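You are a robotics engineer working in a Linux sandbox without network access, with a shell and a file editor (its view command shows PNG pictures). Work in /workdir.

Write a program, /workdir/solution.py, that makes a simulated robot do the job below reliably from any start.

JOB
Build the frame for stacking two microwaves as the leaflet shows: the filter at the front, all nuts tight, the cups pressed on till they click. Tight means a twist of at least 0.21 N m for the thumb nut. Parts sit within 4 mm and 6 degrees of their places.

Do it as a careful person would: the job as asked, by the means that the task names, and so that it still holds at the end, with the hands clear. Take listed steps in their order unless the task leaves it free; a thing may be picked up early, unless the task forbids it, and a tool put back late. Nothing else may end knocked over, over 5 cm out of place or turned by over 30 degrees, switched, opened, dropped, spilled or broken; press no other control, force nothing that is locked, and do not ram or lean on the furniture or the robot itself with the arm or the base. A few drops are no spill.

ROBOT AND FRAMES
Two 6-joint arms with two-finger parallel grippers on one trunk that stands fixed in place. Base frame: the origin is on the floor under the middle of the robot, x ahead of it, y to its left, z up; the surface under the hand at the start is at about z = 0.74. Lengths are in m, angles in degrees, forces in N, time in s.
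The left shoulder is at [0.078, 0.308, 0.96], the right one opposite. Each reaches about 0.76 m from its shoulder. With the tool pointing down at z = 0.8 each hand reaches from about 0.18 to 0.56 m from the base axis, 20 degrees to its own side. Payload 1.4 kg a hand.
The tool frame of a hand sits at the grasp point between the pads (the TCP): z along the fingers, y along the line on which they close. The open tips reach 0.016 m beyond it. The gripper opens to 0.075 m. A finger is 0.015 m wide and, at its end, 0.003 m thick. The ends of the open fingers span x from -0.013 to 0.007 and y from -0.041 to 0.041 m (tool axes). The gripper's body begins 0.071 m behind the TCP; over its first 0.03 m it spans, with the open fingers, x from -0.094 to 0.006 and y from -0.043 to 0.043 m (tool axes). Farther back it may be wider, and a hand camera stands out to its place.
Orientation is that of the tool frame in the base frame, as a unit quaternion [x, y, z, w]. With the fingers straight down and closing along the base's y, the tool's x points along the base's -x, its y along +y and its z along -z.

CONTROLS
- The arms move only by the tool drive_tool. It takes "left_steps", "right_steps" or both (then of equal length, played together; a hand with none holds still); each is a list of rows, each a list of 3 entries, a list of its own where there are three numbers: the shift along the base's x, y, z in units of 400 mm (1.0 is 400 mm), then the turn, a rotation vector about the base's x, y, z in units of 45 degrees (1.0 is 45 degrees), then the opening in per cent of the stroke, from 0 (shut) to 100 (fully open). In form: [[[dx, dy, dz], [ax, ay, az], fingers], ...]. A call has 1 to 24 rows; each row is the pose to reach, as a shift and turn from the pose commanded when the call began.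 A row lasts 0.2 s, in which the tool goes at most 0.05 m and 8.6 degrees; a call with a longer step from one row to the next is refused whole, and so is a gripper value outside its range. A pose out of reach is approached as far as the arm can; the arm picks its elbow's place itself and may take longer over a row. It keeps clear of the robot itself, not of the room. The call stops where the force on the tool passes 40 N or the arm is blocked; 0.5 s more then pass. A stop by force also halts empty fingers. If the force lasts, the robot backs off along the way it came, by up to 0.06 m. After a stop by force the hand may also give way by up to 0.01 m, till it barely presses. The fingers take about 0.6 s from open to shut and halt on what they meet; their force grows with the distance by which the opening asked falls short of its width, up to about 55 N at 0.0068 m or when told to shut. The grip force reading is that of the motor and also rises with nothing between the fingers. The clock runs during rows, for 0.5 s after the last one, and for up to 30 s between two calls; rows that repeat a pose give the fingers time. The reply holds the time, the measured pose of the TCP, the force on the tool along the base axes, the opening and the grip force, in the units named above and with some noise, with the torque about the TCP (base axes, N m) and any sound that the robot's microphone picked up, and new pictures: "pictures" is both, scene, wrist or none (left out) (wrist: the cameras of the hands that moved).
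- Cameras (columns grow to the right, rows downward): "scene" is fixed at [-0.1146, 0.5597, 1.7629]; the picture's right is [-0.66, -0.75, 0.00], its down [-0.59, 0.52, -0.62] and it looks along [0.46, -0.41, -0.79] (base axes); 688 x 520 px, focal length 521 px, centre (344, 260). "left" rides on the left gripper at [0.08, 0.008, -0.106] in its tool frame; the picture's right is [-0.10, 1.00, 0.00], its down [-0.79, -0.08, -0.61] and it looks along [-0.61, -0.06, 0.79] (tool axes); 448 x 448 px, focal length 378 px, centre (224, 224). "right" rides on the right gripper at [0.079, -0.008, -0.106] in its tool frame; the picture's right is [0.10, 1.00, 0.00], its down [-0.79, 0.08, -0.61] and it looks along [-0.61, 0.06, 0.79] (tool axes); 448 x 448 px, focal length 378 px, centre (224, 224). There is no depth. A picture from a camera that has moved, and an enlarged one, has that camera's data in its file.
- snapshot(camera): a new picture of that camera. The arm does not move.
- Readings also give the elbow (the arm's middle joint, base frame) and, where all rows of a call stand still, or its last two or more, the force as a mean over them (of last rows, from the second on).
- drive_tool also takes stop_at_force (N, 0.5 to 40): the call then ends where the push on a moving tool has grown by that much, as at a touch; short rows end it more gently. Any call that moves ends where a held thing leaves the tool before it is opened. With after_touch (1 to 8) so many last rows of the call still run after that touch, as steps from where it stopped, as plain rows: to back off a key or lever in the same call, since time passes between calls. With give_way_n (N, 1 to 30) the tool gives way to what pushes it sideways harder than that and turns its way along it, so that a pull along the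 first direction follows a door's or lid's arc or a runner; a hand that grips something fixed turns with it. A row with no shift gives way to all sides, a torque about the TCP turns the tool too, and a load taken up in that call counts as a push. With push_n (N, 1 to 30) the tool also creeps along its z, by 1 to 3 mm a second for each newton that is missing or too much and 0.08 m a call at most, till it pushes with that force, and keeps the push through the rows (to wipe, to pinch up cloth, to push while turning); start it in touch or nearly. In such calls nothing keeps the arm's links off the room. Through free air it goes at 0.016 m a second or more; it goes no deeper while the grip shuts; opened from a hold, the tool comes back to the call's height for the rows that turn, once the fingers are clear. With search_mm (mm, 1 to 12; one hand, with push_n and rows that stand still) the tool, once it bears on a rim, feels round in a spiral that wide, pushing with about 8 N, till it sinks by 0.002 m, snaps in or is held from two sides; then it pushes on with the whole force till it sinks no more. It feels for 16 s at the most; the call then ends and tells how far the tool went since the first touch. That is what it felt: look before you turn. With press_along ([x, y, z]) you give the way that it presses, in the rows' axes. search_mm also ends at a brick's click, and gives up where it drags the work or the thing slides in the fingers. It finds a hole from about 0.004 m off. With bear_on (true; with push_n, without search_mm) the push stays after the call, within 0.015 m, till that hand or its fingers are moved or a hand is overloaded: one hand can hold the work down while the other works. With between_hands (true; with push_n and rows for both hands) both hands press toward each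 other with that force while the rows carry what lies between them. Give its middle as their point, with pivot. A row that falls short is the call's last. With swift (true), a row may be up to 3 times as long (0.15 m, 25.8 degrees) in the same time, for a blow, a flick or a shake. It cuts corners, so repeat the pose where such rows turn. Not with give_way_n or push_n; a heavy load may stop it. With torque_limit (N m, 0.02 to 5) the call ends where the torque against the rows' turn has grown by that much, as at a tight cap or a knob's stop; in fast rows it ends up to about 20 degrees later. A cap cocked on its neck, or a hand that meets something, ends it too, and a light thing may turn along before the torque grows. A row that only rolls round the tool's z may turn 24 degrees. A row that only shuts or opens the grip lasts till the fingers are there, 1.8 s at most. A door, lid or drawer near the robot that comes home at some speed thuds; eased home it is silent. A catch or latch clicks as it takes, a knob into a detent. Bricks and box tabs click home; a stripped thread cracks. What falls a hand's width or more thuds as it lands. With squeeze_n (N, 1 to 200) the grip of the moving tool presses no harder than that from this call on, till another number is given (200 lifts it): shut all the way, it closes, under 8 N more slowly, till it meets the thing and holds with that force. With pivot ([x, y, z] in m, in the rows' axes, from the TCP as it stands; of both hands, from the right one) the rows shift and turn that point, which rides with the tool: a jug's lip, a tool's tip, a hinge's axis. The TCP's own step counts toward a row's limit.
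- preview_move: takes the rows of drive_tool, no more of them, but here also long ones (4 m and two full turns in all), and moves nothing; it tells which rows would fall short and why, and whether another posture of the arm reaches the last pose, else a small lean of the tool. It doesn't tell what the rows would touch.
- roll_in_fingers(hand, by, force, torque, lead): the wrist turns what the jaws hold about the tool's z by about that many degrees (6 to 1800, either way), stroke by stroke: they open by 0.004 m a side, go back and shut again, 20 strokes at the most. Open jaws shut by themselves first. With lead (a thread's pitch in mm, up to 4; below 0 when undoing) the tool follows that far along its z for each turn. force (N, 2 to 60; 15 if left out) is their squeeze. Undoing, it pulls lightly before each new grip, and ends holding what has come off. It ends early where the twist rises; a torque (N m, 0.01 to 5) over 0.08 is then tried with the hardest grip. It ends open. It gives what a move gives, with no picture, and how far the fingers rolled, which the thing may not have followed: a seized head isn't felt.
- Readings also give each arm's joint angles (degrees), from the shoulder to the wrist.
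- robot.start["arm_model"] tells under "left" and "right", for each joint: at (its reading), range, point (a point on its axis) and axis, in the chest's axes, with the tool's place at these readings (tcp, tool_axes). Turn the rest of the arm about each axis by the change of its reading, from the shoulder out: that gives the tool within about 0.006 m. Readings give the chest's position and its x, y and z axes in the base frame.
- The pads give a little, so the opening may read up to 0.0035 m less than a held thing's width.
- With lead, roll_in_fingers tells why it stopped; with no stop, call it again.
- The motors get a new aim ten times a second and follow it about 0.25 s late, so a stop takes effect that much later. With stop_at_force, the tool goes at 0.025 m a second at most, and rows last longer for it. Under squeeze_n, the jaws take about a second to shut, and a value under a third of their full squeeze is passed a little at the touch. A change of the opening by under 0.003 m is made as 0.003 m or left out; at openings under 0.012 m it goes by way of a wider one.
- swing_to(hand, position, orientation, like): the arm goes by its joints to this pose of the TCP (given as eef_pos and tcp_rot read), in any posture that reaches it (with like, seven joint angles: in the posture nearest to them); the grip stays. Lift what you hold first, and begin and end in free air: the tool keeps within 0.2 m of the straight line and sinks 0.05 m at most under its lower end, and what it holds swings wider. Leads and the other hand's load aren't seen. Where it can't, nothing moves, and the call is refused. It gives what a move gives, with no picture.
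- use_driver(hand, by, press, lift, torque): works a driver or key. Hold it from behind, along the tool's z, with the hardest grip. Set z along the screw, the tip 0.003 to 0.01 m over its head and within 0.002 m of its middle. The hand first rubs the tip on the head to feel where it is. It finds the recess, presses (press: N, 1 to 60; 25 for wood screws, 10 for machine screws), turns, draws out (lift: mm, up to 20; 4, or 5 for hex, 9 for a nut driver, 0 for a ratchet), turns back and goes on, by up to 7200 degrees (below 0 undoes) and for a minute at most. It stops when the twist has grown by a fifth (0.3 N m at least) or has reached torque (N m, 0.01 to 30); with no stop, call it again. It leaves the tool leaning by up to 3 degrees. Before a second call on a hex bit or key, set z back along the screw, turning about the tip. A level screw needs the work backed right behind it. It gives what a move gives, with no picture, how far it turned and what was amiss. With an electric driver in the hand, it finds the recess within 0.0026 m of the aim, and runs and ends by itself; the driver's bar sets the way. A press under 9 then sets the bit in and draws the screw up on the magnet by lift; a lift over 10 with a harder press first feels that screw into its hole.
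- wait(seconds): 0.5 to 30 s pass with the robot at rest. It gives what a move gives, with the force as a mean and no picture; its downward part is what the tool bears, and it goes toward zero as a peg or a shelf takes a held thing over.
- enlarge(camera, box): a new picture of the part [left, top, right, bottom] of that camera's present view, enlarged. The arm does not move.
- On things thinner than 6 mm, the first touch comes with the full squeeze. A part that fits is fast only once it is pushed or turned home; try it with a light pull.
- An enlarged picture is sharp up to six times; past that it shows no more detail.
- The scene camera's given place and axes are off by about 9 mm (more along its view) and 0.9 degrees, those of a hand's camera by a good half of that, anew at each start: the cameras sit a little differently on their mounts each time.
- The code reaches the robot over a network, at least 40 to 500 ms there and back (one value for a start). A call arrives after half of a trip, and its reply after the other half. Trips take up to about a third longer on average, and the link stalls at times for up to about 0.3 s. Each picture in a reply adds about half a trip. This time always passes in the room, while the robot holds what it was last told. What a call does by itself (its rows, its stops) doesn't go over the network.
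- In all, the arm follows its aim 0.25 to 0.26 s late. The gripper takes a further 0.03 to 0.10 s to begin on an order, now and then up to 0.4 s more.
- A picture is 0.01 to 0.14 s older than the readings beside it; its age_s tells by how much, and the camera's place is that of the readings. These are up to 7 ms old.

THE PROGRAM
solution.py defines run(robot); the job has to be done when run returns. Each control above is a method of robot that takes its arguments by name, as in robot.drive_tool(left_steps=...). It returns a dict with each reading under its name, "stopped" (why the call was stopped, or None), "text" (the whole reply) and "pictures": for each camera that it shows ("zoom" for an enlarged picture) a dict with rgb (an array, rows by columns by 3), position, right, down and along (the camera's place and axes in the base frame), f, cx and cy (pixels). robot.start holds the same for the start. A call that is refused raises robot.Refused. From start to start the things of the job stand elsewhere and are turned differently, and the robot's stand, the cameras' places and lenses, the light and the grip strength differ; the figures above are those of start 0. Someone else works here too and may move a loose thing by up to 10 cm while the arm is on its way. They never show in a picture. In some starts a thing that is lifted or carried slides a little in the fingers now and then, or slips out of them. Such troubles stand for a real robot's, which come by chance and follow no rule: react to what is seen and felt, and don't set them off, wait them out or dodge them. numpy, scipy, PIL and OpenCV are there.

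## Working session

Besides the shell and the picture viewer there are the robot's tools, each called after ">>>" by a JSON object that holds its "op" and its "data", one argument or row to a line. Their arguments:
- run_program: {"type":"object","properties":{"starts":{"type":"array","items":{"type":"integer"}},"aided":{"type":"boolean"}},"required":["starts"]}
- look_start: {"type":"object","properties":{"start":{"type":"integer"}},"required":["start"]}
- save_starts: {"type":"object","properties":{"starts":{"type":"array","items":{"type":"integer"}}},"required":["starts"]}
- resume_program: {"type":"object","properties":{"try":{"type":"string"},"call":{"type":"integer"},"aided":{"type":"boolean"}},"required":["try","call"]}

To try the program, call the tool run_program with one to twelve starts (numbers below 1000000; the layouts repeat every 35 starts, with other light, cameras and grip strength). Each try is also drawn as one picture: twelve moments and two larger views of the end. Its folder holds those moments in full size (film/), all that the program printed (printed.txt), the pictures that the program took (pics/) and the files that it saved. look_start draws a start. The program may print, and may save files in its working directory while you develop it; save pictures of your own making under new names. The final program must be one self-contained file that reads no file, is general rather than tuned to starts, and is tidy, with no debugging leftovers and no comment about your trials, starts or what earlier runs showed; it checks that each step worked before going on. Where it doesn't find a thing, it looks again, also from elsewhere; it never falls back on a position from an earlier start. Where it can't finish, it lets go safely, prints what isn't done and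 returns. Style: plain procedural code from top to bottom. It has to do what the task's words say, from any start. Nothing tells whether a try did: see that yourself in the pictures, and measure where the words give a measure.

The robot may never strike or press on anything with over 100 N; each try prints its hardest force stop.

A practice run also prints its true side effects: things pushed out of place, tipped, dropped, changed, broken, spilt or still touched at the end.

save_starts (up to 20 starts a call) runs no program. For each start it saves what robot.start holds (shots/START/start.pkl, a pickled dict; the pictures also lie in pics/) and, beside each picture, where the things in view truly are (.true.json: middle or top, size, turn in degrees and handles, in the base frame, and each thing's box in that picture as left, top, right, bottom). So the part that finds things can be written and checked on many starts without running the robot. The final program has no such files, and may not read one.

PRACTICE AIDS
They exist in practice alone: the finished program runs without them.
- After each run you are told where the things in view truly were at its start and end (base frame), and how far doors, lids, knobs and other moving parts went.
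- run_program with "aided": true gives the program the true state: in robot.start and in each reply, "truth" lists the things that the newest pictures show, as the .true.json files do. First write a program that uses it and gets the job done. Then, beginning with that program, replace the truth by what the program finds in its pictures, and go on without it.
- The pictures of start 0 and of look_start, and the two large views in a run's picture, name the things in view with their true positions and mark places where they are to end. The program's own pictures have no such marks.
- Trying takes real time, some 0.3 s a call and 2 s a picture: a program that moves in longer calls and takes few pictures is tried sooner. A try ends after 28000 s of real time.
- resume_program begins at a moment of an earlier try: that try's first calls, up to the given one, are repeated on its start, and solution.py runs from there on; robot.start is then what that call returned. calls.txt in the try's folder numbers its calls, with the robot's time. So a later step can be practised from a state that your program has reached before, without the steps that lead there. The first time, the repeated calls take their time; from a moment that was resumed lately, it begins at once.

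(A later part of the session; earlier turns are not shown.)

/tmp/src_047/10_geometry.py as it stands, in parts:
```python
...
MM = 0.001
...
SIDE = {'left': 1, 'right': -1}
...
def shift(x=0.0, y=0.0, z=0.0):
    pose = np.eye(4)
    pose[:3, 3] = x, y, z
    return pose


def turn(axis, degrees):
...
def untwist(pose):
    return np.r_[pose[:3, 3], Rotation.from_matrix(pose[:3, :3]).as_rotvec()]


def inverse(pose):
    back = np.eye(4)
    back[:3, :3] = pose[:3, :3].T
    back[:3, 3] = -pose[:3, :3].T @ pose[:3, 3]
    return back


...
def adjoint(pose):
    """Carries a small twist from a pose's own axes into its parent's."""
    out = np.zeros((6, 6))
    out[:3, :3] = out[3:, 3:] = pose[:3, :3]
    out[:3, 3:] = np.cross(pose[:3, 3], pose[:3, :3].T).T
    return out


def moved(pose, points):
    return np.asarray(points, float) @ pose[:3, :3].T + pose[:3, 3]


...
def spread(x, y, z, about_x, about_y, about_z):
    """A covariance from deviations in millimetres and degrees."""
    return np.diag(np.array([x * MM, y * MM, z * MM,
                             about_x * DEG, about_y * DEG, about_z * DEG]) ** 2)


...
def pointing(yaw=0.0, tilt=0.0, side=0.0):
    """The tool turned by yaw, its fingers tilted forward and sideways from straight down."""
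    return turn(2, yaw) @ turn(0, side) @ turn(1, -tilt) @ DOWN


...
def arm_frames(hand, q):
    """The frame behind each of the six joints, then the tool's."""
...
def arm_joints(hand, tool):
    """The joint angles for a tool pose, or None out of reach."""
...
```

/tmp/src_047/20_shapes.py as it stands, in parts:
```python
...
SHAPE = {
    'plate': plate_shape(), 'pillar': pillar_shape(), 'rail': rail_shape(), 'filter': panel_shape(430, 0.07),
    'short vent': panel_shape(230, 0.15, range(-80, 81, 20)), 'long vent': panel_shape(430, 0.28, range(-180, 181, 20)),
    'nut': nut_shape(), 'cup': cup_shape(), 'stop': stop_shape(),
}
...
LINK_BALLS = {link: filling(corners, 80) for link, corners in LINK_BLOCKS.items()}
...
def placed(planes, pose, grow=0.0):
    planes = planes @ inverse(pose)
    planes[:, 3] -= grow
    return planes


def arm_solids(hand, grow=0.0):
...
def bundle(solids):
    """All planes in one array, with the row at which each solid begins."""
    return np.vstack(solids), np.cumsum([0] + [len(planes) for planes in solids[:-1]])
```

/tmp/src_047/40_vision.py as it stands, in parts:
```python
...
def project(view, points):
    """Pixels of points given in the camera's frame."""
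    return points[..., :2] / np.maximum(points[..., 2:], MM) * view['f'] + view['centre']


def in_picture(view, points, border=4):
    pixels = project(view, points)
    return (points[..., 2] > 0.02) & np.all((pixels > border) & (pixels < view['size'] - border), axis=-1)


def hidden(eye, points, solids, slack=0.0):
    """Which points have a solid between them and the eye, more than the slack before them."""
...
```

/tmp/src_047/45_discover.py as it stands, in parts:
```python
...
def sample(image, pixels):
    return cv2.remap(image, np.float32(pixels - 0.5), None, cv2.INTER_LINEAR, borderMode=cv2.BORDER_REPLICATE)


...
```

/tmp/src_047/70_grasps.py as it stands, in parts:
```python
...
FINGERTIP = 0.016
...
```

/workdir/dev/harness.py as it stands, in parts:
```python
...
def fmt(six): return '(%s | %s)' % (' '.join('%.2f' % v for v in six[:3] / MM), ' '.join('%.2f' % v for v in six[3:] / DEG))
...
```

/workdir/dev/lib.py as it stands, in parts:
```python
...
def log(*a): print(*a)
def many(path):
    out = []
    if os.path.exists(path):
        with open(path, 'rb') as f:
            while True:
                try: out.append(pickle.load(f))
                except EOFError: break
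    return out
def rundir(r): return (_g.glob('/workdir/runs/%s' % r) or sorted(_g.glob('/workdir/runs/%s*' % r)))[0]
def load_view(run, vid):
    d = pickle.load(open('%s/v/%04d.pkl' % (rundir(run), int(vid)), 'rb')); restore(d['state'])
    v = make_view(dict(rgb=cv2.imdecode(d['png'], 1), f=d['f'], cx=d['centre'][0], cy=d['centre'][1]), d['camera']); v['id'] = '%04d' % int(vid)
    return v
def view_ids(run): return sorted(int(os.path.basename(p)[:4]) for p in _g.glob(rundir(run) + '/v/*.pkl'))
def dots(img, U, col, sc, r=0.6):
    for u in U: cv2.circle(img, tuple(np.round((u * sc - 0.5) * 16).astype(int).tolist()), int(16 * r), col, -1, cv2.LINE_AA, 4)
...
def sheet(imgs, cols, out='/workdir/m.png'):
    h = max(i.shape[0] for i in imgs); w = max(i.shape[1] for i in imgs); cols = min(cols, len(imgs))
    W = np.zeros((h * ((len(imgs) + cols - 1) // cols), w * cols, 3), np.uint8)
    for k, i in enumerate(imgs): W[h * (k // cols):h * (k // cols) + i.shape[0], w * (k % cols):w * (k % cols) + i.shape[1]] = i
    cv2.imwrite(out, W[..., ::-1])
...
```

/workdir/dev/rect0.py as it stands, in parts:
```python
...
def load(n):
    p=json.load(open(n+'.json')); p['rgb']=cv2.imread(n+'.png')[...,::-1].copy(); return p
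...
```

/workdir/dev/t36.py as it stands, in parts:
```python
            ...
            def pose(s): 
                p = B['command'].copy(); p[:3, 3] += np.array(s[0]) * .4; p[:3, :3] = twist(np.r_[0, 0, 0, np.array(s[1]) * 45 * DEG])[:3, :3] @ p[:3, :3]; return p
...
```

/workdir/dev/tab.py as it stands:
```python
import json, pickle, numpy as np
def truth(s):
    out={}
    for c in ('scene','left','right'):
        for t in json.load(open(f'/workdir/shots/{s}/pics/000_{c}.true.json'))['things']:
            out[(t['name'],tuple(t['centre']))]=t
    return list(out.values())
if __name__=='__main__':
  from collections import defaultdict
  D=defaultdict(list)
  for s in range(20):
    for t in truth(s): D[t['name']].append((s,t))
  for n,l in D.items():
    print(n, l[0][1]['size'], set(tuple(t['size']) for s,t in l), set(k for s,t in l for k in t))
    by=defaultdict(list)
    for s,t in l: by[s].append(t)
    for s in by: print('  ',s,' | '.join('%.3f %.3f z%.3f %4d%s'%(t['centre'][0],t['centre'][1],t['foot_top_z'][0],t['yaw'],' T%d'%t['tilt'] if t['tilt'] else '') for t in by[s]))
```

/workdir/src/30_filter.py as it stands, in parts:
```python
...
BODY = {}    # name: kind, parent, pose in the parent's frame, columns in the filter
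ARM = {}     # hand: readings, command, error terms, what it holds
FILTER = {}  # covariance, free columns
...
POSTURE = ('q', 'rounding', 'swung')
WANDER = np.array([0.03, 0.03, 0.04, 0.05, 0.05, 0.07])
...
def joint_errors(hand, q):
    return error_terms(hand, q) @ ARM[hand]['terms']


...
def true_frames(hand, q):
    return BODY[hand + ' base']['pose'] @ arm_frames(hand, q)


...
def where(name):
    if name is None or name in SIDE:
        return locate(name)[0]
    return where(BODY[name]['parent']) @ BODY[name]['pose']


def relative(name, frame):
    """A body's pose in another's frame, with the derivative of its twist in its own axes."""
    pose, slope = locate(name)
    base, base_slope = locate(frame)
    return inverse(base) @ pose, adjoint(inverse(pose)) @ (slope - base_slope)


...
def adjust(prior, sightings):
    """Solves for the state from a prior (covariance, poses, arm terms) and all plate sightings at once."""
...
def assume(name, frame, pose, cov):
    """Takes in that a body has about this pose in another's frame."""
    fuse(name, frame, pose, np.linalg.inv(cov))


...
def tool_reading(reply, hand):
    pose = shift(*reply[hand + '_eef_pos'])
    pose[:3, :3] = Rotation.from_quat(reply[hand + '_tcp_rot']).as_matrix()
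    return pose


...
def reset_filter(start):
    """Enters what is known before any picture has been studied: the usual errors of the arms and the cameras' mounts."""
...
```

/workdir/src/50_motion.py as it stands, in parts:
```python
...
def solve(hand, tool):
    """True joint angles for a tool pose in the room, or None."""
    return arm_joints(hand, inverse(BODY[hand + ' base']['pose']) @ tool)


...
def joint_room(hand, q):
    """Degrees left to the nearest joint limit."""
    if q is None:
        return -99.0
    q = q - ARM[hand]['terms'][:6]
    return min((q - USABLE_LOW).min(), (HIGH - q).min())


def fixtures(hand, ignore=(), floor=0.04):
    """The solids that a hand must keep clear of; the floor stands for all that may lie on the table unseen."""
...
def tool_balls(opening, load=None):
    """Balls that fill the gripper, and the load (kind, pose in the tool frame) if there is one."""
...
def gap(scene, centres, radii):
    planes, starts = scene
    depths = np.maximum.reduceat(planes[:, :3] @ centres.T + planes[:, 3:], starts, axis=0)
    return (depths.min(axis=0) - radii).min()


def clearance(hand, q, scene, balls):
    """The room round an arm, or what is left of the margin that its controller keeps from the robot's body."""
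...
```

```bash
cd /workdir && cat > /tmp/t2.py <<'E'
exec(open('/workdir/dev/lib.py').read())
v=load_view('048_start41',427)
name='filter 1'; pose=where(name); print(pose[:3,3], where('plate')[:3,3], {h:ARM[h]['margin'] for h in ARM})
for h in SIDE: print(h, ARM[h]['terms'][:6].round(1), fmt(untwist(BODY[h+' base']['pose'])))
for hand in SIDE:
  scene=bundle(fixtures(hand,[name],0.005))
  for x in (0,80,160):
   for lean in (9,15,21,27,33):
    row=[]
    for tilt in (-30,-15,0,15,30,45):
      best=None
      for yaw in (0,180):
        xx=x*SIDE[hand]*np.sign(pose[1,0])
        aim=shift(xx*MM,0,0.014)@pointing(yaw,tilt)
        planes=placed(SHAPE['filter']['solids'][0],inverse(aim))
        entry=min(o/n for n,o in planes[:,2:] if n<-1e-6)
        g=aim@shift(z=0.013-entry-FINGERTIP)
        for s in (1,-1):
          st=pose@shift(z=.014)@turn(0,s*lean)@shift(z=-.014)
          if st[0,2]<0: continue
          tool=st@g; q=solve(hand,tool)
          if q is None: continue
          jr=joint_room(hand,q)
          fr=true_frames(hand,q); balls=tool_balls(0.018)
          parts=[(fr[6],balls),(fr[2],LINK_BALLS[2]),(fr[3],LINK_BALLS[3])]
          room=gap(scene,np.vstack([moved(f,o[:,:3]) for f,o in parts]),np.concatenate([o[:,3] for _,o in parts]))
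          cl=clearance(hand,q,scene,balls)
          c=(min(jr/3,cl/MM),jr,room/MM,cl/MM)
          if best is None or c>best: best=c
      row.append('%4.0f %3.0f %3.0f'%best[1:] if best else '     -      ')
    print(hand,x,lean,' | '.join(row))
E
python3 /tmp/t2.py
```

```text
[0.165  0.02   0.7727] [0.3954 0.0234 0.7404] {'left': 0.008, 'right': 0.008}
left [ 0.6 -0.2 -0.   3.9  2.2 -3.9] (12.55 1.81 -8.22 | 0.23 -0.71 -0.01)
right [ 0.   0.5  0.5  3.  -0.6 -0.7] (13.02 1.50 -2.73 | -0.08 -0.84 0.00)
left 0 9   11 -34 -34 |   30 -16 -16 |   48 -13 -13 |   48 -13 -13 |   33 -14 -14 |  -46 -16 -16
left 0 15    9 -30 -30 |   27 -13 -13 |   44  -7  -7 |   51  -7  -7 |   36  -9  -9 |   21 -13 -13
left 0 21    6 -25 -25 |  -30 -12 -12 |   41  -3  -3 |   55  -3  -3 |   39  -3  -3 |   24  -9  -9
left 0 27    2 -21 -21 |   19  -9  -9 |   36  -2  -2 |   54  -2  -2 |   43  -3  -3 |   27  -6  -6
left 0 33   -2 -17 -17 |   15  -2  -2 |   32  -1  -1 |   49  -1  -1 |   42  -1  -1 |   31  -2  -2
left 80 9   25 -36 -36 |   39 -19 -19 |   45 -15 -15 |   32 -15 -15 |  -39 -15 -15 |  -43 -16 -16
left 80 15   23 -32 -32 |   36 -14 -14 |   48  -9  -9 |  -28  -9  -9 |  -33 -10 -10 |  -38 -12 -12
left 80 21   20 -28 -28 |   33 -12 -12 |   46  -5  -5 |   39  -5  -5 |   27  -6  -6 |  -32  -6  -6
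left 80 27   17 -24 -24 |  -10 -10 -10 |   42  -4  -4 |   43  -4  -4 |   32  -4  -4 |   21  -8  -8
left 80 33   13 -19 -19 |   25  -4  -4 |   37  -3  -3 |   48  -4  -4 |   36  -4  -4 |   25  -5  -5
left 160 9   36 -39 -39 |   40 -21 -21 |   30 -15 -15 |  -20 -15 -15 |  -30 -17 -17 |  -39 -18 -18
left 160 15   33 -35 -35 |   43 -16 -16 |   33 -12 -12 |  -15 -12 -12 |  -25 -12 -12 |  -32 -15 -15
left 160 21   30 -31 -31 |   40 -11 -11 |   37  -8  -8 |  -11  -8  -8 |  -19  -8  -8 |  -27  -9  -9
left 160 27   27 -26 -26 |   36 -11 -11 |   41  -6  -6 |   33  -6  -6 |  -14  -6  -6 |  -21  -6  -6
left 160 33   24 -22 -22 |   32  -7  -7 |   39  -5  -5 |   -3  -5  -5 |  -10  -5  -5 |  -16  -5  -5
right 0 9  -33 -34 -34 |  -33 -16 -16 |  -34 -13 -13 |   58 -13 -13 |   42 -13 -13 |   27 -16 -16
right 0 15  -32 -30 -30 |  -30 -13 -13 |   40  -9  -9 |   59  -7  -7 |   45  -8  -8 |   30 -10 -10
right 0 21  -30 -25 -25 |   16 -12 -12 |   36  -4  -4 |   55  -3  -3 |   48  -3  -3 |   33  -3  -3
right 0 27  -29 -21 -21 |  -24  -9  -9 |   31  -2  -2 |   50  -2  -2 |   49  -2  -2 |   36  -2  -2
right 0 33  -26 -17 -17 |  -21  -2  -2 |   25  -1  -1 |   45  -1  -1 |   44  -1  -1 |   38  -1  -1
right 80 9  -16 -31 -31 |  -20 -16 -16 |  -25 -10 -10 |   41 -10 -10 |   27 -10 -10 |   15 -13 -13
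right 80 15  -13 -27 -27 |  -17 -14 -14 |  -21  -6  -6 |   45  -6  -6 |   31  -6  -6 |   19  -7  -7
right 80 21  -11 -23 -23 |   28 -11 -11 |   43  -1  -1 |   48  -1  -1 |   35  -1  -1 |   23  -2  -2
right 80 27   -8 -18 -18 |  -10  -6  -6 |   38   0  -1 |   52   0   0 |   40   0   0 |   27  -2  -2
right 80 33   -5 -14 -14 |   -7   1   1 |   32   1  -1 |   46   1   0 |   44   1   1 |   32   1   1
right 160 9   11 -28 -28 |    2 -16 -16 |   -9  -9  -9 |  -19  -8  -8 |   18 -10 -10 |  -35 -13 -13
right 160 15   15 -24 -24 |   40 -13 -13 |   -5  -3  -3 |   32  -3  -3 |   23  -3  -3 |   16  -4  -4
right 160 21   18 -20 -20 |    7 -11 -11 |   46   1   1 |   36   2   2 |   28   2  -2 |   21  -3  -3
right 160 27   19 -16 -16 |   10  -4  -4 |   41   2   2 |   41   2   2 |   33   3   3 |   26  -0  -0
right 160 33   20 -11 -11 |   12   2   2 |   36   2   2 |   44   3   3 |   38   3   3 |   31   3   3
```

```bash
cd /workdir && cat > /tmp/t3.py <<'E'
exec(open('/workdir/dev/lib.py').read())
import re,glob
for d in sorted(glob.glob('/workdir/runs/04[678]_*')):
    r=os.path.basename(d); ids=view_ids(r)
    if len(ids)<60: continue
    v=load_view(r,ids[55]); s=int(r.split('start')[1])%35
    p=[e for e in start_truth(s) if e['name']=='stacking plate'][0]['centre']
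    print(r,((where('plate')[:2,3]-p[:2])/MM).round(1), [ (moved(BODY[h+' base']['pose'],(0.06,0.3*SIDE[h],0.96))/MM-(60,300*SIDE[h],960)).round(1) for h in SIDE])
imgs=[]
for r,i in (('048_start41',424),('048_start41',427),('048_start41',430),('048_start41',439)):
    v=load_view(r,i); img=np.ascontiguousarray(v['rgb']).copy(); img=np.uint8(255*(img/255.)**0.5)
    cam=inverse(where(v['camera']))
    for x,col in ((0.158,(255,0,0)),(0.145,(0,255,0))):
      for z in (0.798,0.848):
        P=moved(cam,np.array([(x,y,z) for y in np.arange(-.425,.425,.004)])); P=P[P[:,2]>0.03]
        dots(img,project(v,P),col,1)
    imgs.append(img)
sheet(imgs,2)
E
python3 /tmp/t3.py
```

```text
046_start35 [-11.7   0.7] [array([1.4, 3.3, 4.1]), array([-0.1, -0.4, -1.5])]
046_start36 [-0.2  1.5] [array([-1.6,  1.4, -2.1]), array([-0.6, -0.4,  1.3])]
046_start37 [13.3 -6.2] [array([ 0.7, -1.1,  0.7]), array([ 1.6, -2.7,  1.3])]
046_start39 [-9.6 -2.7] [array([ 0.9,  2.3, -0.7]), array([-0.7, -0.6, -3.3])]
046_start41 [-15.9   2.2] [array([ 0.5, -2.2, -5.1]), array([ 1.2,  1.8, -1.5])]
046_start44 [-16.   -2.1] [array([-0.2,  1.7, -2.8]), array([-0.1, -0.3, -0.8])]
047_start35 [-12.5   3.9] [array([-1.9,  1.5, -0.4]), array([ 0.1, -0.9, -4.8])]
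047_start37 [12.5 -4.6] [array([0.1, 0.9, 1.5]), array([-0.1, -0.5,  1.9])]
047_start38 [ 40.7 101.1] [array([1.3, 8.4, 2.3]), array([-1.8, -9.3, 16.1])]
047_start39 [-10.1  -2.3] [array([ 0.6,  2.8, -0.9]), array([-1.2, -0. , -0.8])]
047_start40 [  9.2 -11.5] [array([-0.2, -3.6, -0.4]), array([ 0.8, -1.1,  2.3])]
047_start41 [-16.2   2.8] [array([ 0.6, -2. , -4.5]), array([ 0. ,  2.7, -2.1])]
047_start42 [ 1.9 -0.4] [array([ 2.6, -0.2, -2.3]), array([ 2. , -0.6, -2.2])]
047_start44 [-12.8  -0.2] [array([ 1.9,  1.6, -3.9]), array([ 1.7, -0.6, -0.5])]
048_start35 [-12.5   4.8] [array([0.2, 3.6, 2.4]), array([ 0. ,  0. , -0.3])]
048_start37 [11.9 -3.7] [array([1. , 0.6, 3.6]), array([ 0.4, -0.4,  0.5])]
048_start38 [ 8.9 -0.7] [array([-0.1, -2.7,  3.9]), array([-2.9,  3.9,  0.5])]
048_start39 [-11.3  -2.5] [array([-0.9,  1.3, -0.1]), array([-1.6, -0.6, -2. ])]
048_start40 [  9.7 -10.7] [array([ 0.1, -1.8, -1.9]), array([ 1.5,  0.9, -2.1])]
048_start41 [-17.8   2.9] [array([-1. , -1.9, -6. ]), array([-0.7,  1.4, -2.5])]
048_start43 [1.4 5.1] [array([-0.1,  2.2, -0.5]), array([-0.1, -2.4,  0.3])]
```

View /workdir/m.png

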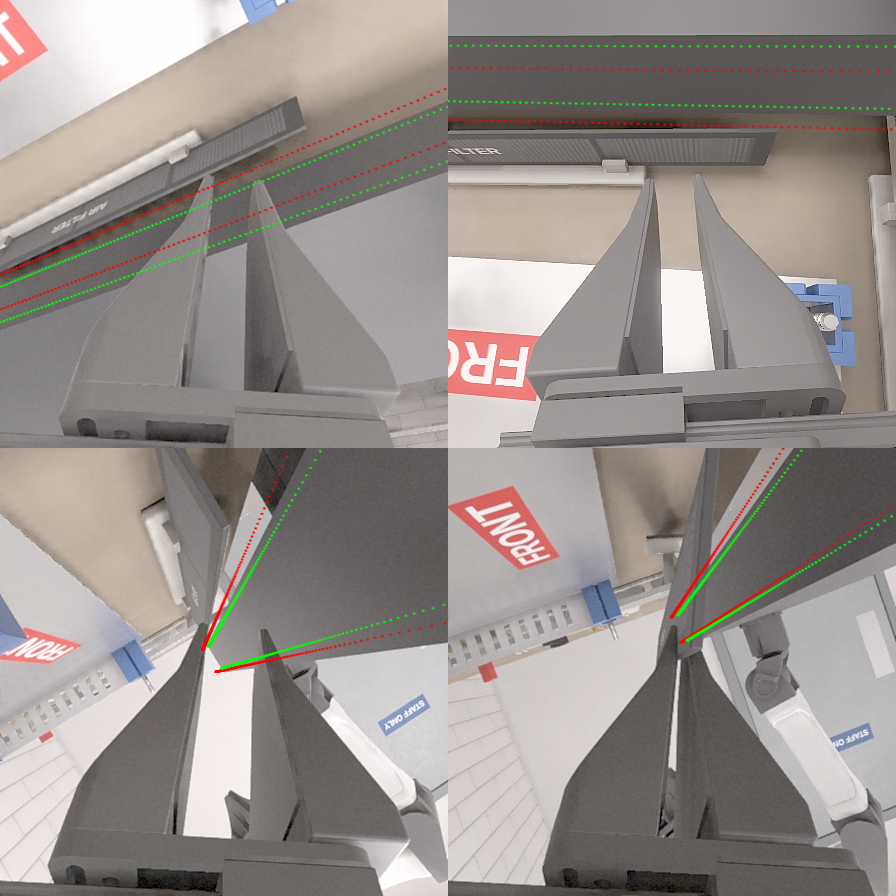

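```bash
cd /workdir && cat > /tmp/t4.py <<'E'
exec(open('/workdir/dev/lib.py').read())
import glob
xs=np.arange(0.13,0.171,0.001); zs=np.arange(0.78,0.88,0.001)
ys=np.arange(-.4,.41,.02)
imgs=[]
for r in ['048_start41','048_start37','047_start42','048_start40','048_start39']:
    tot=np.zeros((len(zs),len(xs))); n=0
    for i in view_ids(r):
        if i<36: continue
        v=load_view(r,i); cam=where(v['camera'])
        if cam[0,3]>0.42: continue
        back=inverse(cam)
        P=np.array([(0.15,y,0.825) for y in ys]); L=moved(back,P)
        ok=in_picture(v,L,20)
        if ok.sum()<5: continue
        robot=arm_solids('left',0.005)+arm_solids('right',0.005)
        ok&=~hidden(cam[:3,3],P,robot)
        if ok.sum()<5: continue
        g=cv2.GaussianBlur(np.log(v['rgb'].astype(np.float32).mean(2)+8),(0,0),1.0)
        gx,gy=cv2.Sobel(g,cv2.CV_32F,1,0),cv2.Sobel(g,cv2.CV_32F,0,1)
        G=np.array([(x,y,z) for z in zs for x in xs for y in ys[ok]])
        U=project(v,moved(back,G)); T=project(v,moved(back,G+(0,0.001,0)))-U
        N=np.c_[T[:,1],-T[:,0]]/np.linalg.norm(T,axis=1,keepdims=True)
        U=U.reshape(len(zs)*len(xs),-1,2); N=N.reshape(U.shape)
        s=sample(gx,U)*N[...,0]+sample(gy,U)*N[...,1]
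        s=np.abs(np.median(s,axis=1)).reshape(len(zs),len(xs))
        tot+=np.minimum(s,0.5); n+=1
        if n>=40: break
    lo=tot[zs<0.825]; hi=tot[zs>=0.825]
    a=np.unravel_index(lo.argmax(),lo.shape); b=np.unravel_index(hi.argmax(),hi.shape)
    print(r,n,'low',xs[a[1]].round(3),zs[a[0]].round(3),'high',xs[b[1]].round(3),zs[zs>=0.825][b[0]].round(3))
    im=cv2.resize(np.uint8(255*tot[::-1]/tot.max()),None,fx=5,fy=5,interpolation=0); imgs.append(np.dstack([im]*3))
sheet(imgs,5)
E
time python3 /tmp/t4.py
```

```text
048_start41 36 low 0.146 0.793 high 0.146 0.857
048_start37 2 low 0.171 0.79 high 0.17 0.852
047_start42 40 low 0.163 0.792 high 0.164 0.858
048_start40 3 low 0.161 0.783 high 0.161 0.837
048_start39 22 low 0.156 0.801 high 0.157 0.864
real	0m15.967s
user	0m14.738s
sys	0m1.478s
```

View /workdir/m.png

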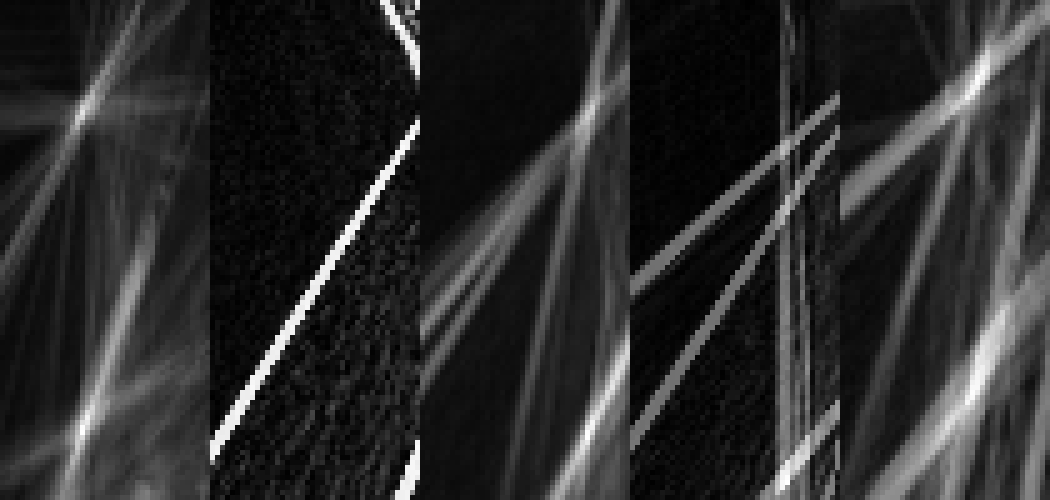

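```bash
cd /workdir && cat > /tmp/t5.py <<'E'
exec(open('/workdir/dev/lib.py').read())
for s in (0,1,2,3,4,5,6,7,8,9):
    d=pickle.load(open('/workdir/shots/%d/start.pkl'%s,'rb'))
    out=[]
    for hand in SIDE:
        q=np.array(d[hand+'_joint angles'],float)[[0,1,3,4,5,6]]
        out.append(((tool_reading(d,hand)-arm_frames(hand,q)[6])[:3,3]/MM).round(1))
    print(s,d.get('chest position'),np.round(d.get('chest axes'),3).tolist(),out, d['arm_model']['left']['joints'][0] if 'joints' in d['arm_model']['left'] else list(d['arm_model']['left'].items())[0], np.round(d['pictures']['scene']['position'],3))
print([k for k in d])
E
python3 /tmp/t5.py | cut -c1-330
```

```text
0 [0.0, 0.0, 0.96] [[1.0, 0.0, 0.0], [0.0, 1.0, 0.0], [0.0, 0.0, 1.0]] [array([ 0. , -0.1,  0.1]), array([0.3, 0.1, 0.5])] ('at', [-24.69, 5.46, 0.0, 100.19, 74.49, 90.65, -24.67]) [-0.115  0.56   1.763]
1 [0.0, -0.0, 0.9601] [[1.0, 0.0, 0.0], [0.0, 1.0, 0.0], [0.0, 0.0, 1.0]] [array([ 0. , -0.1, -0.2]), array([-0. , -0.1, -0.2])] ('at', [-23.27, 5.82, 0.0, 99.31, 74.72, 90.62, -23.12]) [-0.097  1.201  2.267]
2 [0.0002, 0.0001, 0.96] [[1.0, 0.0, 0.0], [-0.0, 1.0, 0.0], [0.0, 0.0, 1.0]] [array([-0.3, -0.1, -0.4]), array([ 0.1,  0.1, -0.1])] ('at', [-24.25, 5.62, 0.0, 99.65, 74.41, 90.72, -23.92]) [-0.109  1.018  1.917]
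3 [-0.0, -0.0001, 0.9599] [[1.0, 0.0, 0.0], [-0.0, 1.0, 0.0], [0.0, 0.0, 1.0]] [array([0.2, 0.5, 0.2]), array([ 0.3, -0.1, -0.3])] ('at', [-40.52, 4.89, 0.0, 100.26, 74.45, 90.53, -40.31]) [0.143 0.874 1.716]
4 [0.0001, 0.0, 0.9601] [[1.0, 0.0, 0.0], [0.0, 1.0, 0.0], [0.0, 0.0, 1.0]] [array([ 0.2, -0.2, -0.2]), array([-0. , -0. , -0.5])] ('at', [-25.25, 6.25, 0.0, 98.7, 75.22, 90.58, -25.09]) [-0.111 -1.202  2.258]
5 [-0.0001, 0.0001, 0.96] [[1.0, 0.0, 0.0], [0.0, 1.0, 0.0], [0.0, 0.0, 1.0]] [array([-0.1,  0.1, -0.1]), array([0.2, 0. , 0.1])] ('at', [-30.73, 5.41, 0.0, 99.9, 74.4, 90.47, -30.41]) [-0.045 -0.442  1.865]
6 [0.0001, 0.0002, 0.9599] [[1.0, 0.0, 0.0], [0.0, 1.0, 0.0], [0.0, 0.0, 1.0]] [array([ 0.1, -0.2, -0.1]), array([-0.1, -0.1, -0. ])] ('at', [-28.08, 5.89, 0.0, 99.43, 75.09, 90.77, -28.14]) [-0.01   1.388  2.086]
7 [-0.0, 0.0, 0.96] [[1.0, 0.0, 0.0], [-0.0, 1.0, 0.0], [0.0, 0.0, 1.0]] [array([-0. , -0.1,  0.1]), array([ 0.3,  0.3, -0.1])] ('at', [-30.66, 5.37, 0.0, 99.67, 74.9, 90.63, -30.56]) [-0.236  0.73   2.148]
8 [-0.0, 0.0001, 0.9599] [[1.0, 0.0, 0.0], [-0.0, 1.0, 0.0], [0.0, 0.0, 1.0]] [array([-0.2,  0.4,  0.3]), array([-0.2, -0.1, -0. ])] ('at', [-30.72, 5.47, 0.0, 99.59, 74.7, 90.6, -30.54]) [0.168 1.185 1.847]
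9 [0.0001, -0.0003, 0.9599] [[1.0, 0.0, 0.0], [0.0, 1.0, 0.0], [0.0, 0.0, 1.0]] [array([ 0.2,  0.3, -0.4]), array([-0.1,  0.1, -0.3])] ('at', [-27.12, 5.14, 0.0, 100.09, 74.85, 90.62, -27.13]) [-0.319  1.313  2.022]
['stopped', 'text', 't', 'left_eef_pos', 'left_tcp_rot', 'left_contact_force', 'left_wrist_torque', 'left_opening', 'left_gripper_force', 'left_joint angles', 'left_elbow', 'right_eef_pos', 'right_tcp_rot', 'right_contact_force', 'right_wrist_torque', 'right_opening', 'right_gripper_force', 'right_joint angles', 'right_elbow', '
```

```bash
cd /workdir && cat > /tmp/t6.py <<'E'
exec(open('/workdir/dev/lib.py').read())
import glob
for r in ['048_start41','048_start44','048_start35','048_start39','047_start42','048_start43','048_start38','048_start40','048_start37']:
    ids=view_ids(r); v=load_view(r,ids[55]); s=int(r.split('start')[1])%35
    p=[e for e in start_truth(s) if e['name']=='stacking plate'][0]['centre']
    line='%s plate %s'%(r,((where('plate')[:2,3]-p[:2])/MM).round(0))
    for h in SIDE:
        ds=[]
        for pos in ((0.28,0.3*SIDE[h],0.97),(0.3,0.1*SIDE[h],0.8),(0.5,0.25*SIDE[h],0.8)):
            tool=shift(*pos)@pointing(0,10); q=arm_joints(h,tool)
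            t=true_frames(h,q+joint_errors(h,q))[6]
            ds.append(((t-tool)[:3,3]/MM).round(0).astype(int).tolist())
        line+=' '+h[0]+str(ds)
    print(line)
    print('     ',[ARM[h]['terms'][:13].round(2).tolist() for h in SIDE][0]); print('     ',ARM['right']['terms'][:13].round(2).tolist())
E
python3 /tmp/t6.py | cut -c1-330
```

```text
048_start41 plate [-18.   3.] l[[-20, 5, -5], [-13, 16, -5], [-19, 5, -4]] r[[-17, 3, -5], [-16, -9, -4], [-19, 2, -4]]
      [0.58, 0.2, 0.0, 3.63, 2.18, -3.85, 0.01, 0.13, 0.23, 0.84, 0.14, -0.12, 0.63]
      [0.17, 0.44, 0.78, 2.6, -0.54, -1.17, 0.01, 0.05, 0.32, 0.76, 0.2, -0.12, 0.45]Traceback (most recent call last):
  File "/tmp/t6.py", line 4, in <module>
    ids=view_ids(r); v=load_view(r,ids[55]); s=int(r.split('start')[1])%35
                                   ~~~^^^^
IndexError: list index out of range
```

```bash
cd /workdir && sed -i 's/ids\[55\]/ids[min(55,len(ids)-1)]/' /tmp/t6.py && python3 /tmp/t6.py | cut -c1-330
```

```text
048_start41 plate [-18.   3.] l[[-20, 5, -5], [-13, 16, -5], [-19, 5, -4]] r[[-17, 3, -5], [-16, -9, -4], [-19, 2, -4]]
      [0.58, 0.2, 0.0, 3.63, 2.18, -3.85, 0.01, 0.13, 0.23, 0.84, 0.14, -0.12, 0.63]
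      [0.17, 0.44, 0.78, 2.6, -0.54, -1.17, 0.01, 0.05, 0.32, 0.76, 0.2, -0.12, 0.45]
048_start44 plate [-15.  -0.] l[[-16, -1, -4], [-14, 12, -3], [-17, 3, -3]] r[[-19, -2, -4], [-16, -14, -1], [-21, -1, -3]]
      [-0.52, 0.61, 0.15, 3.02, -1.78, -0.2, 0.01, 0.09, 0.35, 1.1, 0.17, -0.15, 0.53]
      [0.55, -0.81, 1.7, 1.79, 1.25, -0.51, 0.09, 0.11, 0.39, 0.68, 0.19, -0.05, 0.64]
048_start35 plate [-12.   5.] l[[-11, 5, 1], [-8, 14, -2], [-13, 6, -1]] r[[-11, 5, 0], [-10, -5, -2], [-12, 3, -1]]
      [0.38, 1.29, 0.07, 2.26, 1.58, 2.14, 0.0, 0.03, 0.34, 1.37, 0.16, -0.09, 0.57]
      [0.17, 1.22, -0.3, 2.36, -0.58, 2.31, -0.01, 0.06, 0.16, 0.74, 0.28, -0.1, 0.37]
048_start39 plate [-11.  -2.] l[[-8, -5, -2], [-11, 3, -1], [-9, -3, 0]] r[[-14, -2, -2], [-8, -11, -3], [-14, -6, -2]]
      [-0.08, 0.07, 0.76, 0.58, -2.05, -0.04, 0.02, 0.04, 0.34, 0.74, 0.16, -0.06, 0.45]
      [-0.44, 0.77, -0.02, 2.31, 0.27, 2.25, 0.01, 0.07, 0.19, 0.75, 0.2, -0.11, 0.32]
047_start42 plate [ 2. -0.] l[[1, 1, -3], [2, 4, -3], [0, 2, -3]] r[[2, -1, -4], [2, -2, -2], [2, -1, -2]]
      [-0.09, 0.91, -0.03, 0.07, 0.17, -0.63, 0.0, 0.04, 0.18, 0.55, 0.14, -0.08, 0.46]
      [0.25, -0.29, 0.89, -1.5, 0.21, -1.09, 0.03, 0.08, 0.32, 0.46, 0.14, -0.1, 0.45]
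048_start43 plate [1. 5.] l[[-3, 2, -1], [1, 7, -2], [-3, 7, -1]] r[[4, 3, 1], [2, 4, 1], [4, 6, 4]]
      [-0.78, 0.8, 0.21, -0.09, -0.35, 2.98, 0.03, 0.05, 0.22, 1.19, 0.22, -0.09, 0.34]
      [0.85, -0.17, 0.42, -2.14, -0.23, 2.31, 0.04, 0.1, 0.34, 0.88, 0.17, -0.06, 0.35]
048_start38 plate [ 9. -1.] l[[9, 2, 2], [7, -3, 1], [8, 0, 1]] r[[5, 0, 0], [7, 5, 0], [5, 0, 0]]
      [0.55, 0.74, 0.16, -2.82, 1.13, -4.61, 0.01, 0.05, 0.33, 1.17, 0.17, -0.12, 0.43]
      [-0.05, -0.11, 0.34, -2.63, 1.49, 0.49, 0.02, 0.04, 0.15, 0.3, 0.19, -0.1, 0.29]
048_start40 plate [ 10. -11.] l[[13, -6, 1], [7, -15, 0], [13, -14, 1]] r[[-1, -6, -5], [5, -10, -3], [1, -12, -1]]
      [1.67, 0.46, -0.8, -3.23, 0.25, -2.36, 0.02, 0.14, 0.31, 0.8, 0.13, -0.11, 0.37]
      [-1.3, -0.3, 1.15, -1.42, 0.21, -2.02, 0.03, 0.1, 0.24, 0.89, 0.18, -0.12, 0.38]
048_start37 plate [12. -4.] l[[14, -3, 2], [8, -9, 3], [14, -4, 5]] r[[9, -3, 1], [10, 2, 1], [10, -4, 2]]
      [0.09, -0.41, 0.69, -4.33, -1.57, -1.15, 0.01, 0.06, 0.42, 1.17, 0.18, -0.06, 0.56]
      [-0.42, -0.13, 0.02, -2.9, 0.22, -0.73, 0.04, 0.13, 0.24, 1.0, 0.19, -0.05, 0.18]
```

```bash
cd /workdir && cat > /tmp/t7.py <<'E'
exec(open('/workdir/dev/lib.py').read())
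import glob
def sightings_of(r):
    out=[]
    for i in view_ids(r):
        if i>40: break
        fs=[f for f in many('%s/v/%04d.fit'%(rundir(r),i)) if f['name']=='plate' and f['found']]
        if fs:
            v=load_view(r,i); hand=v['camera'].split()[0]
            out.append((hand,{k:ARM[hand][k] for k in POSTURE},fs[0]))
    return out
HOME={h:arm_joints(h,shift(0.28,0.35*SIDE[h],0.97)@pointing(0,0)) for h in SIDE}
def tcp_err(h,q):
    return ((true_frames(h,q+joint_errors(h,q))[6]-arm_frames(h,q)[6])[:3,3]/MM).round(0).astype(int).tolist()
def cost(prior,S):
    c=0
    for hand,post,fit in S:
        ARM[hand].update(post); pose,slope=relative('plate',hand+' camera')
        w=slope[:,ARM[hand]['columns']][:,-6:]*WANDER
        I=np.linalg.inv(np.eye(6)+fit['information']@w@w.T)@fit['information']
        e=untwist(inverse(pose)@fit['pose']); c+=e@I@e
    return c
for r in ['048_start41','048_start44','048_start35','048_start39','047_start42','048_start43','048_start38','048_start40','048_start37']:
    S=sightings_of(r); s=int(r.split('start')[1])%35
    p=[e for e in start_truth(s) if e['name']=='stacking plate'][0]['centre']
    cams={h:None for h in SIDE}
    load_view(r,view_ids(r)[0]); 
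    plate=where('plate'); 
    st=pickle.load(open('/workdir/shots/%d/start.pkl'%s,'rb'))
    for sig in (3,25):
        load_view(r,view_ids(r)[0]); reset_filter(st)
        for h in SIDE:
            c=BODY[h+' base']['columns']; foot=adjoint(shift(0.06,0.3*SIDE[h],0.96))
            FILTER['cov'][c,c]=foot@spread(sig,sig,max(5,sig),0.5,0.4,0.3)@foot.T
        BODY['plate']['pose']=plate
        prior=(FILTER['cov'].copy(),{n:b['pose'] for n,b in BODY.items()},{h:a['terms'].copy() for h,a in ARM.items()})
        adjust(prior,S); adjust(prior,S)
        sh=[(moved(BODY[h+' base']['pose'],(0.06,0.3*SIDE[h],0.96))/MM-(60,300*SIDE[h],960)).round(0).astype(int).tolist() for h in SIDE]
        print(r,sig,len(S),'cost %.0f'%cost(prior,S),'plate',((where('plate')[:2,3]-p[:2])/MM).round(0),'sh',sh,'tcp',[tcp_err(h,HOME[h]) for h in SIDE],[ARM[h]['terms'][:6].round(1).tolist() for h in SIDE])
E
python3 /tmp/t7.py | cut -c1-330
```

```text
048_start41 3 17 cost 29 plate [-18.   3.] sh [[0, -1, -6], [0, 1, 2]] tcp [[-19, 2, -2], [-15, 5, -2]] [[0.7, 0.2, 0.2, 3.7, 2.2, -3.8], [0.0, -0.1, 1.5, 1.6, -0.7, -1.3]]
048_start41 25 17 cost 29 plate [-17.   3.] sh [[-1, -3, -7], [2, 0, 2]] tcp [[-20, 2, -2], [-13, 5, -2]] [[0.4, 0.1, 0.1, 3.8, 2.2, -3.8], [0.3, -0.1, 1.6, 1.5, -0.7, -1.3]]
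048_start44 3 18 cost 35 plate [-15.  -2.] sh [[0, 1, 1], [0, -1, 1]] tcp [[-15, -4, -1], [-18, 0, -1]] [[-0.6, 0.3, 0.9, 2.1, -1.8, -0.5], [0.6, -0.7, 1.6, 1.8, 1.4, -0.6]]
048_start44 25 18 cost 34 plate [-14.  -6.] sh [[4, 1, 1], [-2, -2, 2]] tcp [[-10, -6, -1], [-20, -3, -1]] [[-0.1, 0.4, 0.9, 2.1, -1.8, -0.5], [0.1, -0.6, 1.6, 1.7, 1.4, -0.6]]
048_start35 3 16 cost 54 plate [-13.   3.] sh [[0, 2, 4], [0, -2, 2]] tcp [[-14, 1, 0], [-11, 4, 2]] [[0.1, -0.3, 1.6, 0.9, 1.2, 1.7], [0.3, 0.3, 0.6, 1.5, -0.6, 2.1]]
048_start35 25 16 cost 53 plate [-12.  -0.] sh [[2, 1, 6], [-1, -4, 3]] tcp [[-12, -1, 1], [-11, 2, 2]] [[0.3, -0.1, 1.8, 0.7, 1.1, 1.7], [0.1, 0.4, 0.6, 1.3, -0.6, 2.1]]
048_start39 3 14 cost 20 plate [-10.  -3.] sh [[0, 1, 0], [0, -1, -1]] tcp [[-6, -5, -1], [-12, 1, -1]] [[-0.2, -0.3, 0.7, 0.5, -2.1, -0.2], [-0.5, 0.3, 0.4, 1.8, 0.2, 2.0]]
048_start39 25 14 cost 20 plate [-9. -2.] sh [[0, 1, 0], [1, 0, -2]] tcp [[-6, -5, -1], [-10, 2, -1]] [[-0.3, -0.3, 0.7, 0.5, -2.1, -0.2], [-0.4, 0.3, 0.4, 1.8, 0.2, 2.0]]
047_start42 3 16 cost 42 plate [-1.  0.] sh [[0, 0, 0], [0, -1, 1]] tcp [[-2, 2, -2], [0, -1, -4]] [[-0.1, 0.5, 0.2, -0.4, 0.1, -0.5], [0.3, -0.6, 1.7, -2.4, 0.0, -1.5]]
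047_start42 25 16 cost 42 plate [-1. -1.] sh [[1, 0, 0], [-1, -1, 2]] tcp [[0, 1, -2], [0, -2, -4]] [[0.1, 0.5, 0.2, -0.4, 0.1, -0.5], [0.1, -0.5, 1.7, -2.5, 0.0, -1.5]]
048_start43 3 18 cost 32 plate [1. 5.] sh [[0, 2, -3], [0, -2, 0]] tcp [[-3, 2, -3], [5, 3, -1]] [[-0.8, 0.2, 0.5, -0.3, -0.3, 2.7], [0.8, -0.3, 0.9, -2.5, -0.3, 2.2]]
048_start43 25 18 cost 31 plate [ 2. -0.] sh [[4, 2, -3], [-4, -3, 0]] tcp [[0, -1, -4], [1, -1, -1]] [[-0.1, 0.2, 0.5, -0.2, -0.3, 2.7], [0.1, -0.2, 0.8, -2.5, -0.3, 2.3]]
048_start38 3 16 cost 24 plate [9. 0.] sh [[0, -3, 2], [0, 3, 2]] tcp [[9, 4, -1], [7, -1, 0]] [[0.3, 0.2, 0.3, -2.9, 1.1, -4.2], [0.2, -0.4, 0.3, -2.7, 1.4, 0.1]]
048_start38 25 16 cost 24 plate [8. 2.] sh [[-2, -3, 2], [0, 4, 2]] tcp [[7, 5, -1], [7, 1, 0]] [[0.1, 0.2, 0.3, -2.9, 1.2, -4.2], [0.4, -0.5, 0.5, -2.8, 1.4, 0.0]]
048_start40 3 16 cost 36 plate [  9. -11.] sh [[0, -1, -1], [0, 1, -2]] tcp [[14, -3, 0], [-4, -6, -5]] [[1.8, -0.2, -0.3, -3.4, 0.3, -2.3], [-1.4, -0.5, 1.6, -1.7, 0.0, -1.9]]
048_start40 25 16 cost 36 plate [ 6. -2.] sh [[-8, -1, -1], [6, 2, -3]] tcp [[5, 2, 0], [3, -1, -5]] [[0.5, -0.3, -0.4, -3.4, 0.3, -2.4], [-0.2, -0.7, 1.6, -1.6, 0.0, -1.9]]
048_start37 3 17 cost 46 plate [11. -4.] sh [[0, 1, 2], [0, -1, -1]] tcp [[14, -1, 1], [8, -4, -2]] [[0.1, -0.6, 0.1, -3.9, -1.6, -1.1], [-0.1, -0.6, 0.3, -2.9, 0.3, -0.1]]
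048_start37 25 17 cost 45 plate [10. -1.] sh [[-2, 2, 3], [0, 1, -2]] tcp [[13, 1, 1], [8, -2, -2]] [[-0.0, -0.5, 0.1, -4.0, -1.6, -1.1], [0.0, -0.6, 0.3, -2.8, 0.3, -0.1]]
```

```bash
cd /workdir && cat > /tmp/t8.py <<'E'
src=open('/tmp/t7.py').read().split("for r in ['048")[0]
exec(src)
runs=['048_start41','048_start44','048_start35','048_start39','047_start42','048_start43','048_start38','048_start40','048_start37','046_start36']
D={r:sightings_of(r) for r in runs}
def anchor(h,q,sig):
    ARM[h].update(q=q,rounding=np.eye(4),swung=0.0)
    assume(h,None,arm_frames(h,q)[6],spread(sig,sig,sig,1e3,1e3,1e3))
for mode in ('start',(0.28,0.35,0.97,0),(0.28,0.3,0.8,0),(0.4,0.3,0.8,0),(0.35,0.42,0.85,0),(0.4,0.15,0.8,0)):
  out=[];cs=0;zs=[]
  for r in runs:
    S=D[r]; s=int(r.split('start')[1])%35
    p=[e for e in start_truth(s) if e['name']=='stacking plate'][0]['centre']
    st=pickle.load(open('/workdir/shots/%d/start.pkl'%s,'rb'))
    load_view(r,view_ids(r)[0]); plate=where('plate'); reset_filter(st)
    for h in SIDE:
        c=BODY[h+' base']['columns']; foot=adjoint(shift(0.06,0.3*SIDE[h],0.96))
        FILTER['cov'][c,c]=foot@spread(20,20,20,0.5,0.4,0.3)@foot.T
        q=np.array(st[h+'_joint angles'],float)[[0,1,3,4,5,6]] if mode=='start' else arm_joints(h,shift(mode[0],mode[1]*SIDE[h],mode[2])@pointing(0,mode[3]))
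        anchor(h,q,2)
    BODY['plate']['pose']=plate
    prior=(FILTER['cov'].copy(),{n:b['pose'] for n,b in BODY.items()},{h:a['terms'].copy() for h,a in ARM.items()})
    adjust(prior,S); adjust(prior,S); cs+=cost(prior,S)
    out.append((where('plate')[:2,3]-p[:2])/MM)
  out=np.array(out); print(mode,'cost %.0f'%cs,'mean',out.mean(0).round(1),'sd',out.std(0).round(1),out.round(0).astype(int).tolist())
E
python3 /tmp/t8.py | cut -c1-330
```

```text
start cost 348 mean [-0.2 -0.3] sd [2.3 2.7] [[-1, 3], [-3, -1], [-4, -1], [-2, 3], [-1, 0], [1, 2], [4, -3], [2, -4], [1, -4], [0, 2]]
(0.28, 0.35, 0.97, 0) cost 342 mean [ 0.1 -0.1] sd [0.9 1.1] [[-1, -2], [0, 1], [-1, -1], [-1, 1], [-1, 0], [1, 1], [1, -1], [1, -2], [0, 0], [0, 1]]
(0.28, 0.3, 0.8, 0) cost 344 mean [ 0.5 -0. ] sd [1.2 0.9] [[0, -1], [3, 1], [2, -2], [0, 1], [1, 0], [1, 0], [1, 0], [0, 0], [-1, 0], [-1, 0]]
(0.4, 0.3, 0.8, 0) cost 345 mean [ 0.6 -0.4] sd [1.1 0.5] [[0, -1], [3, -1], [1, -1], [0, 1], [1, -1], [1, 0], [1, 0], [0, 0], [-1, 0], [0, 0]]
(0.35, 0.42, 0.85, 0) cost 347 mean [ 0.2 -0.6] sd [1.1 1.2] [[-1, -1], [1, -1], [0, -1], [-1, 0], [0, -1], [1, 2], [3, -1], [1, -4], [0, -1], [-1, 1]]
(0.4, 0.15, 0.8, 0) cost 347 mean [ 0.3 -0.1] sd [0.9 1.2] [[-2, 0], [2, -1], [0, -1], [-1, 1], [0, -1], [1, -1], [1, 0], [1, 3], [1, 0], [0, -1]]
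```

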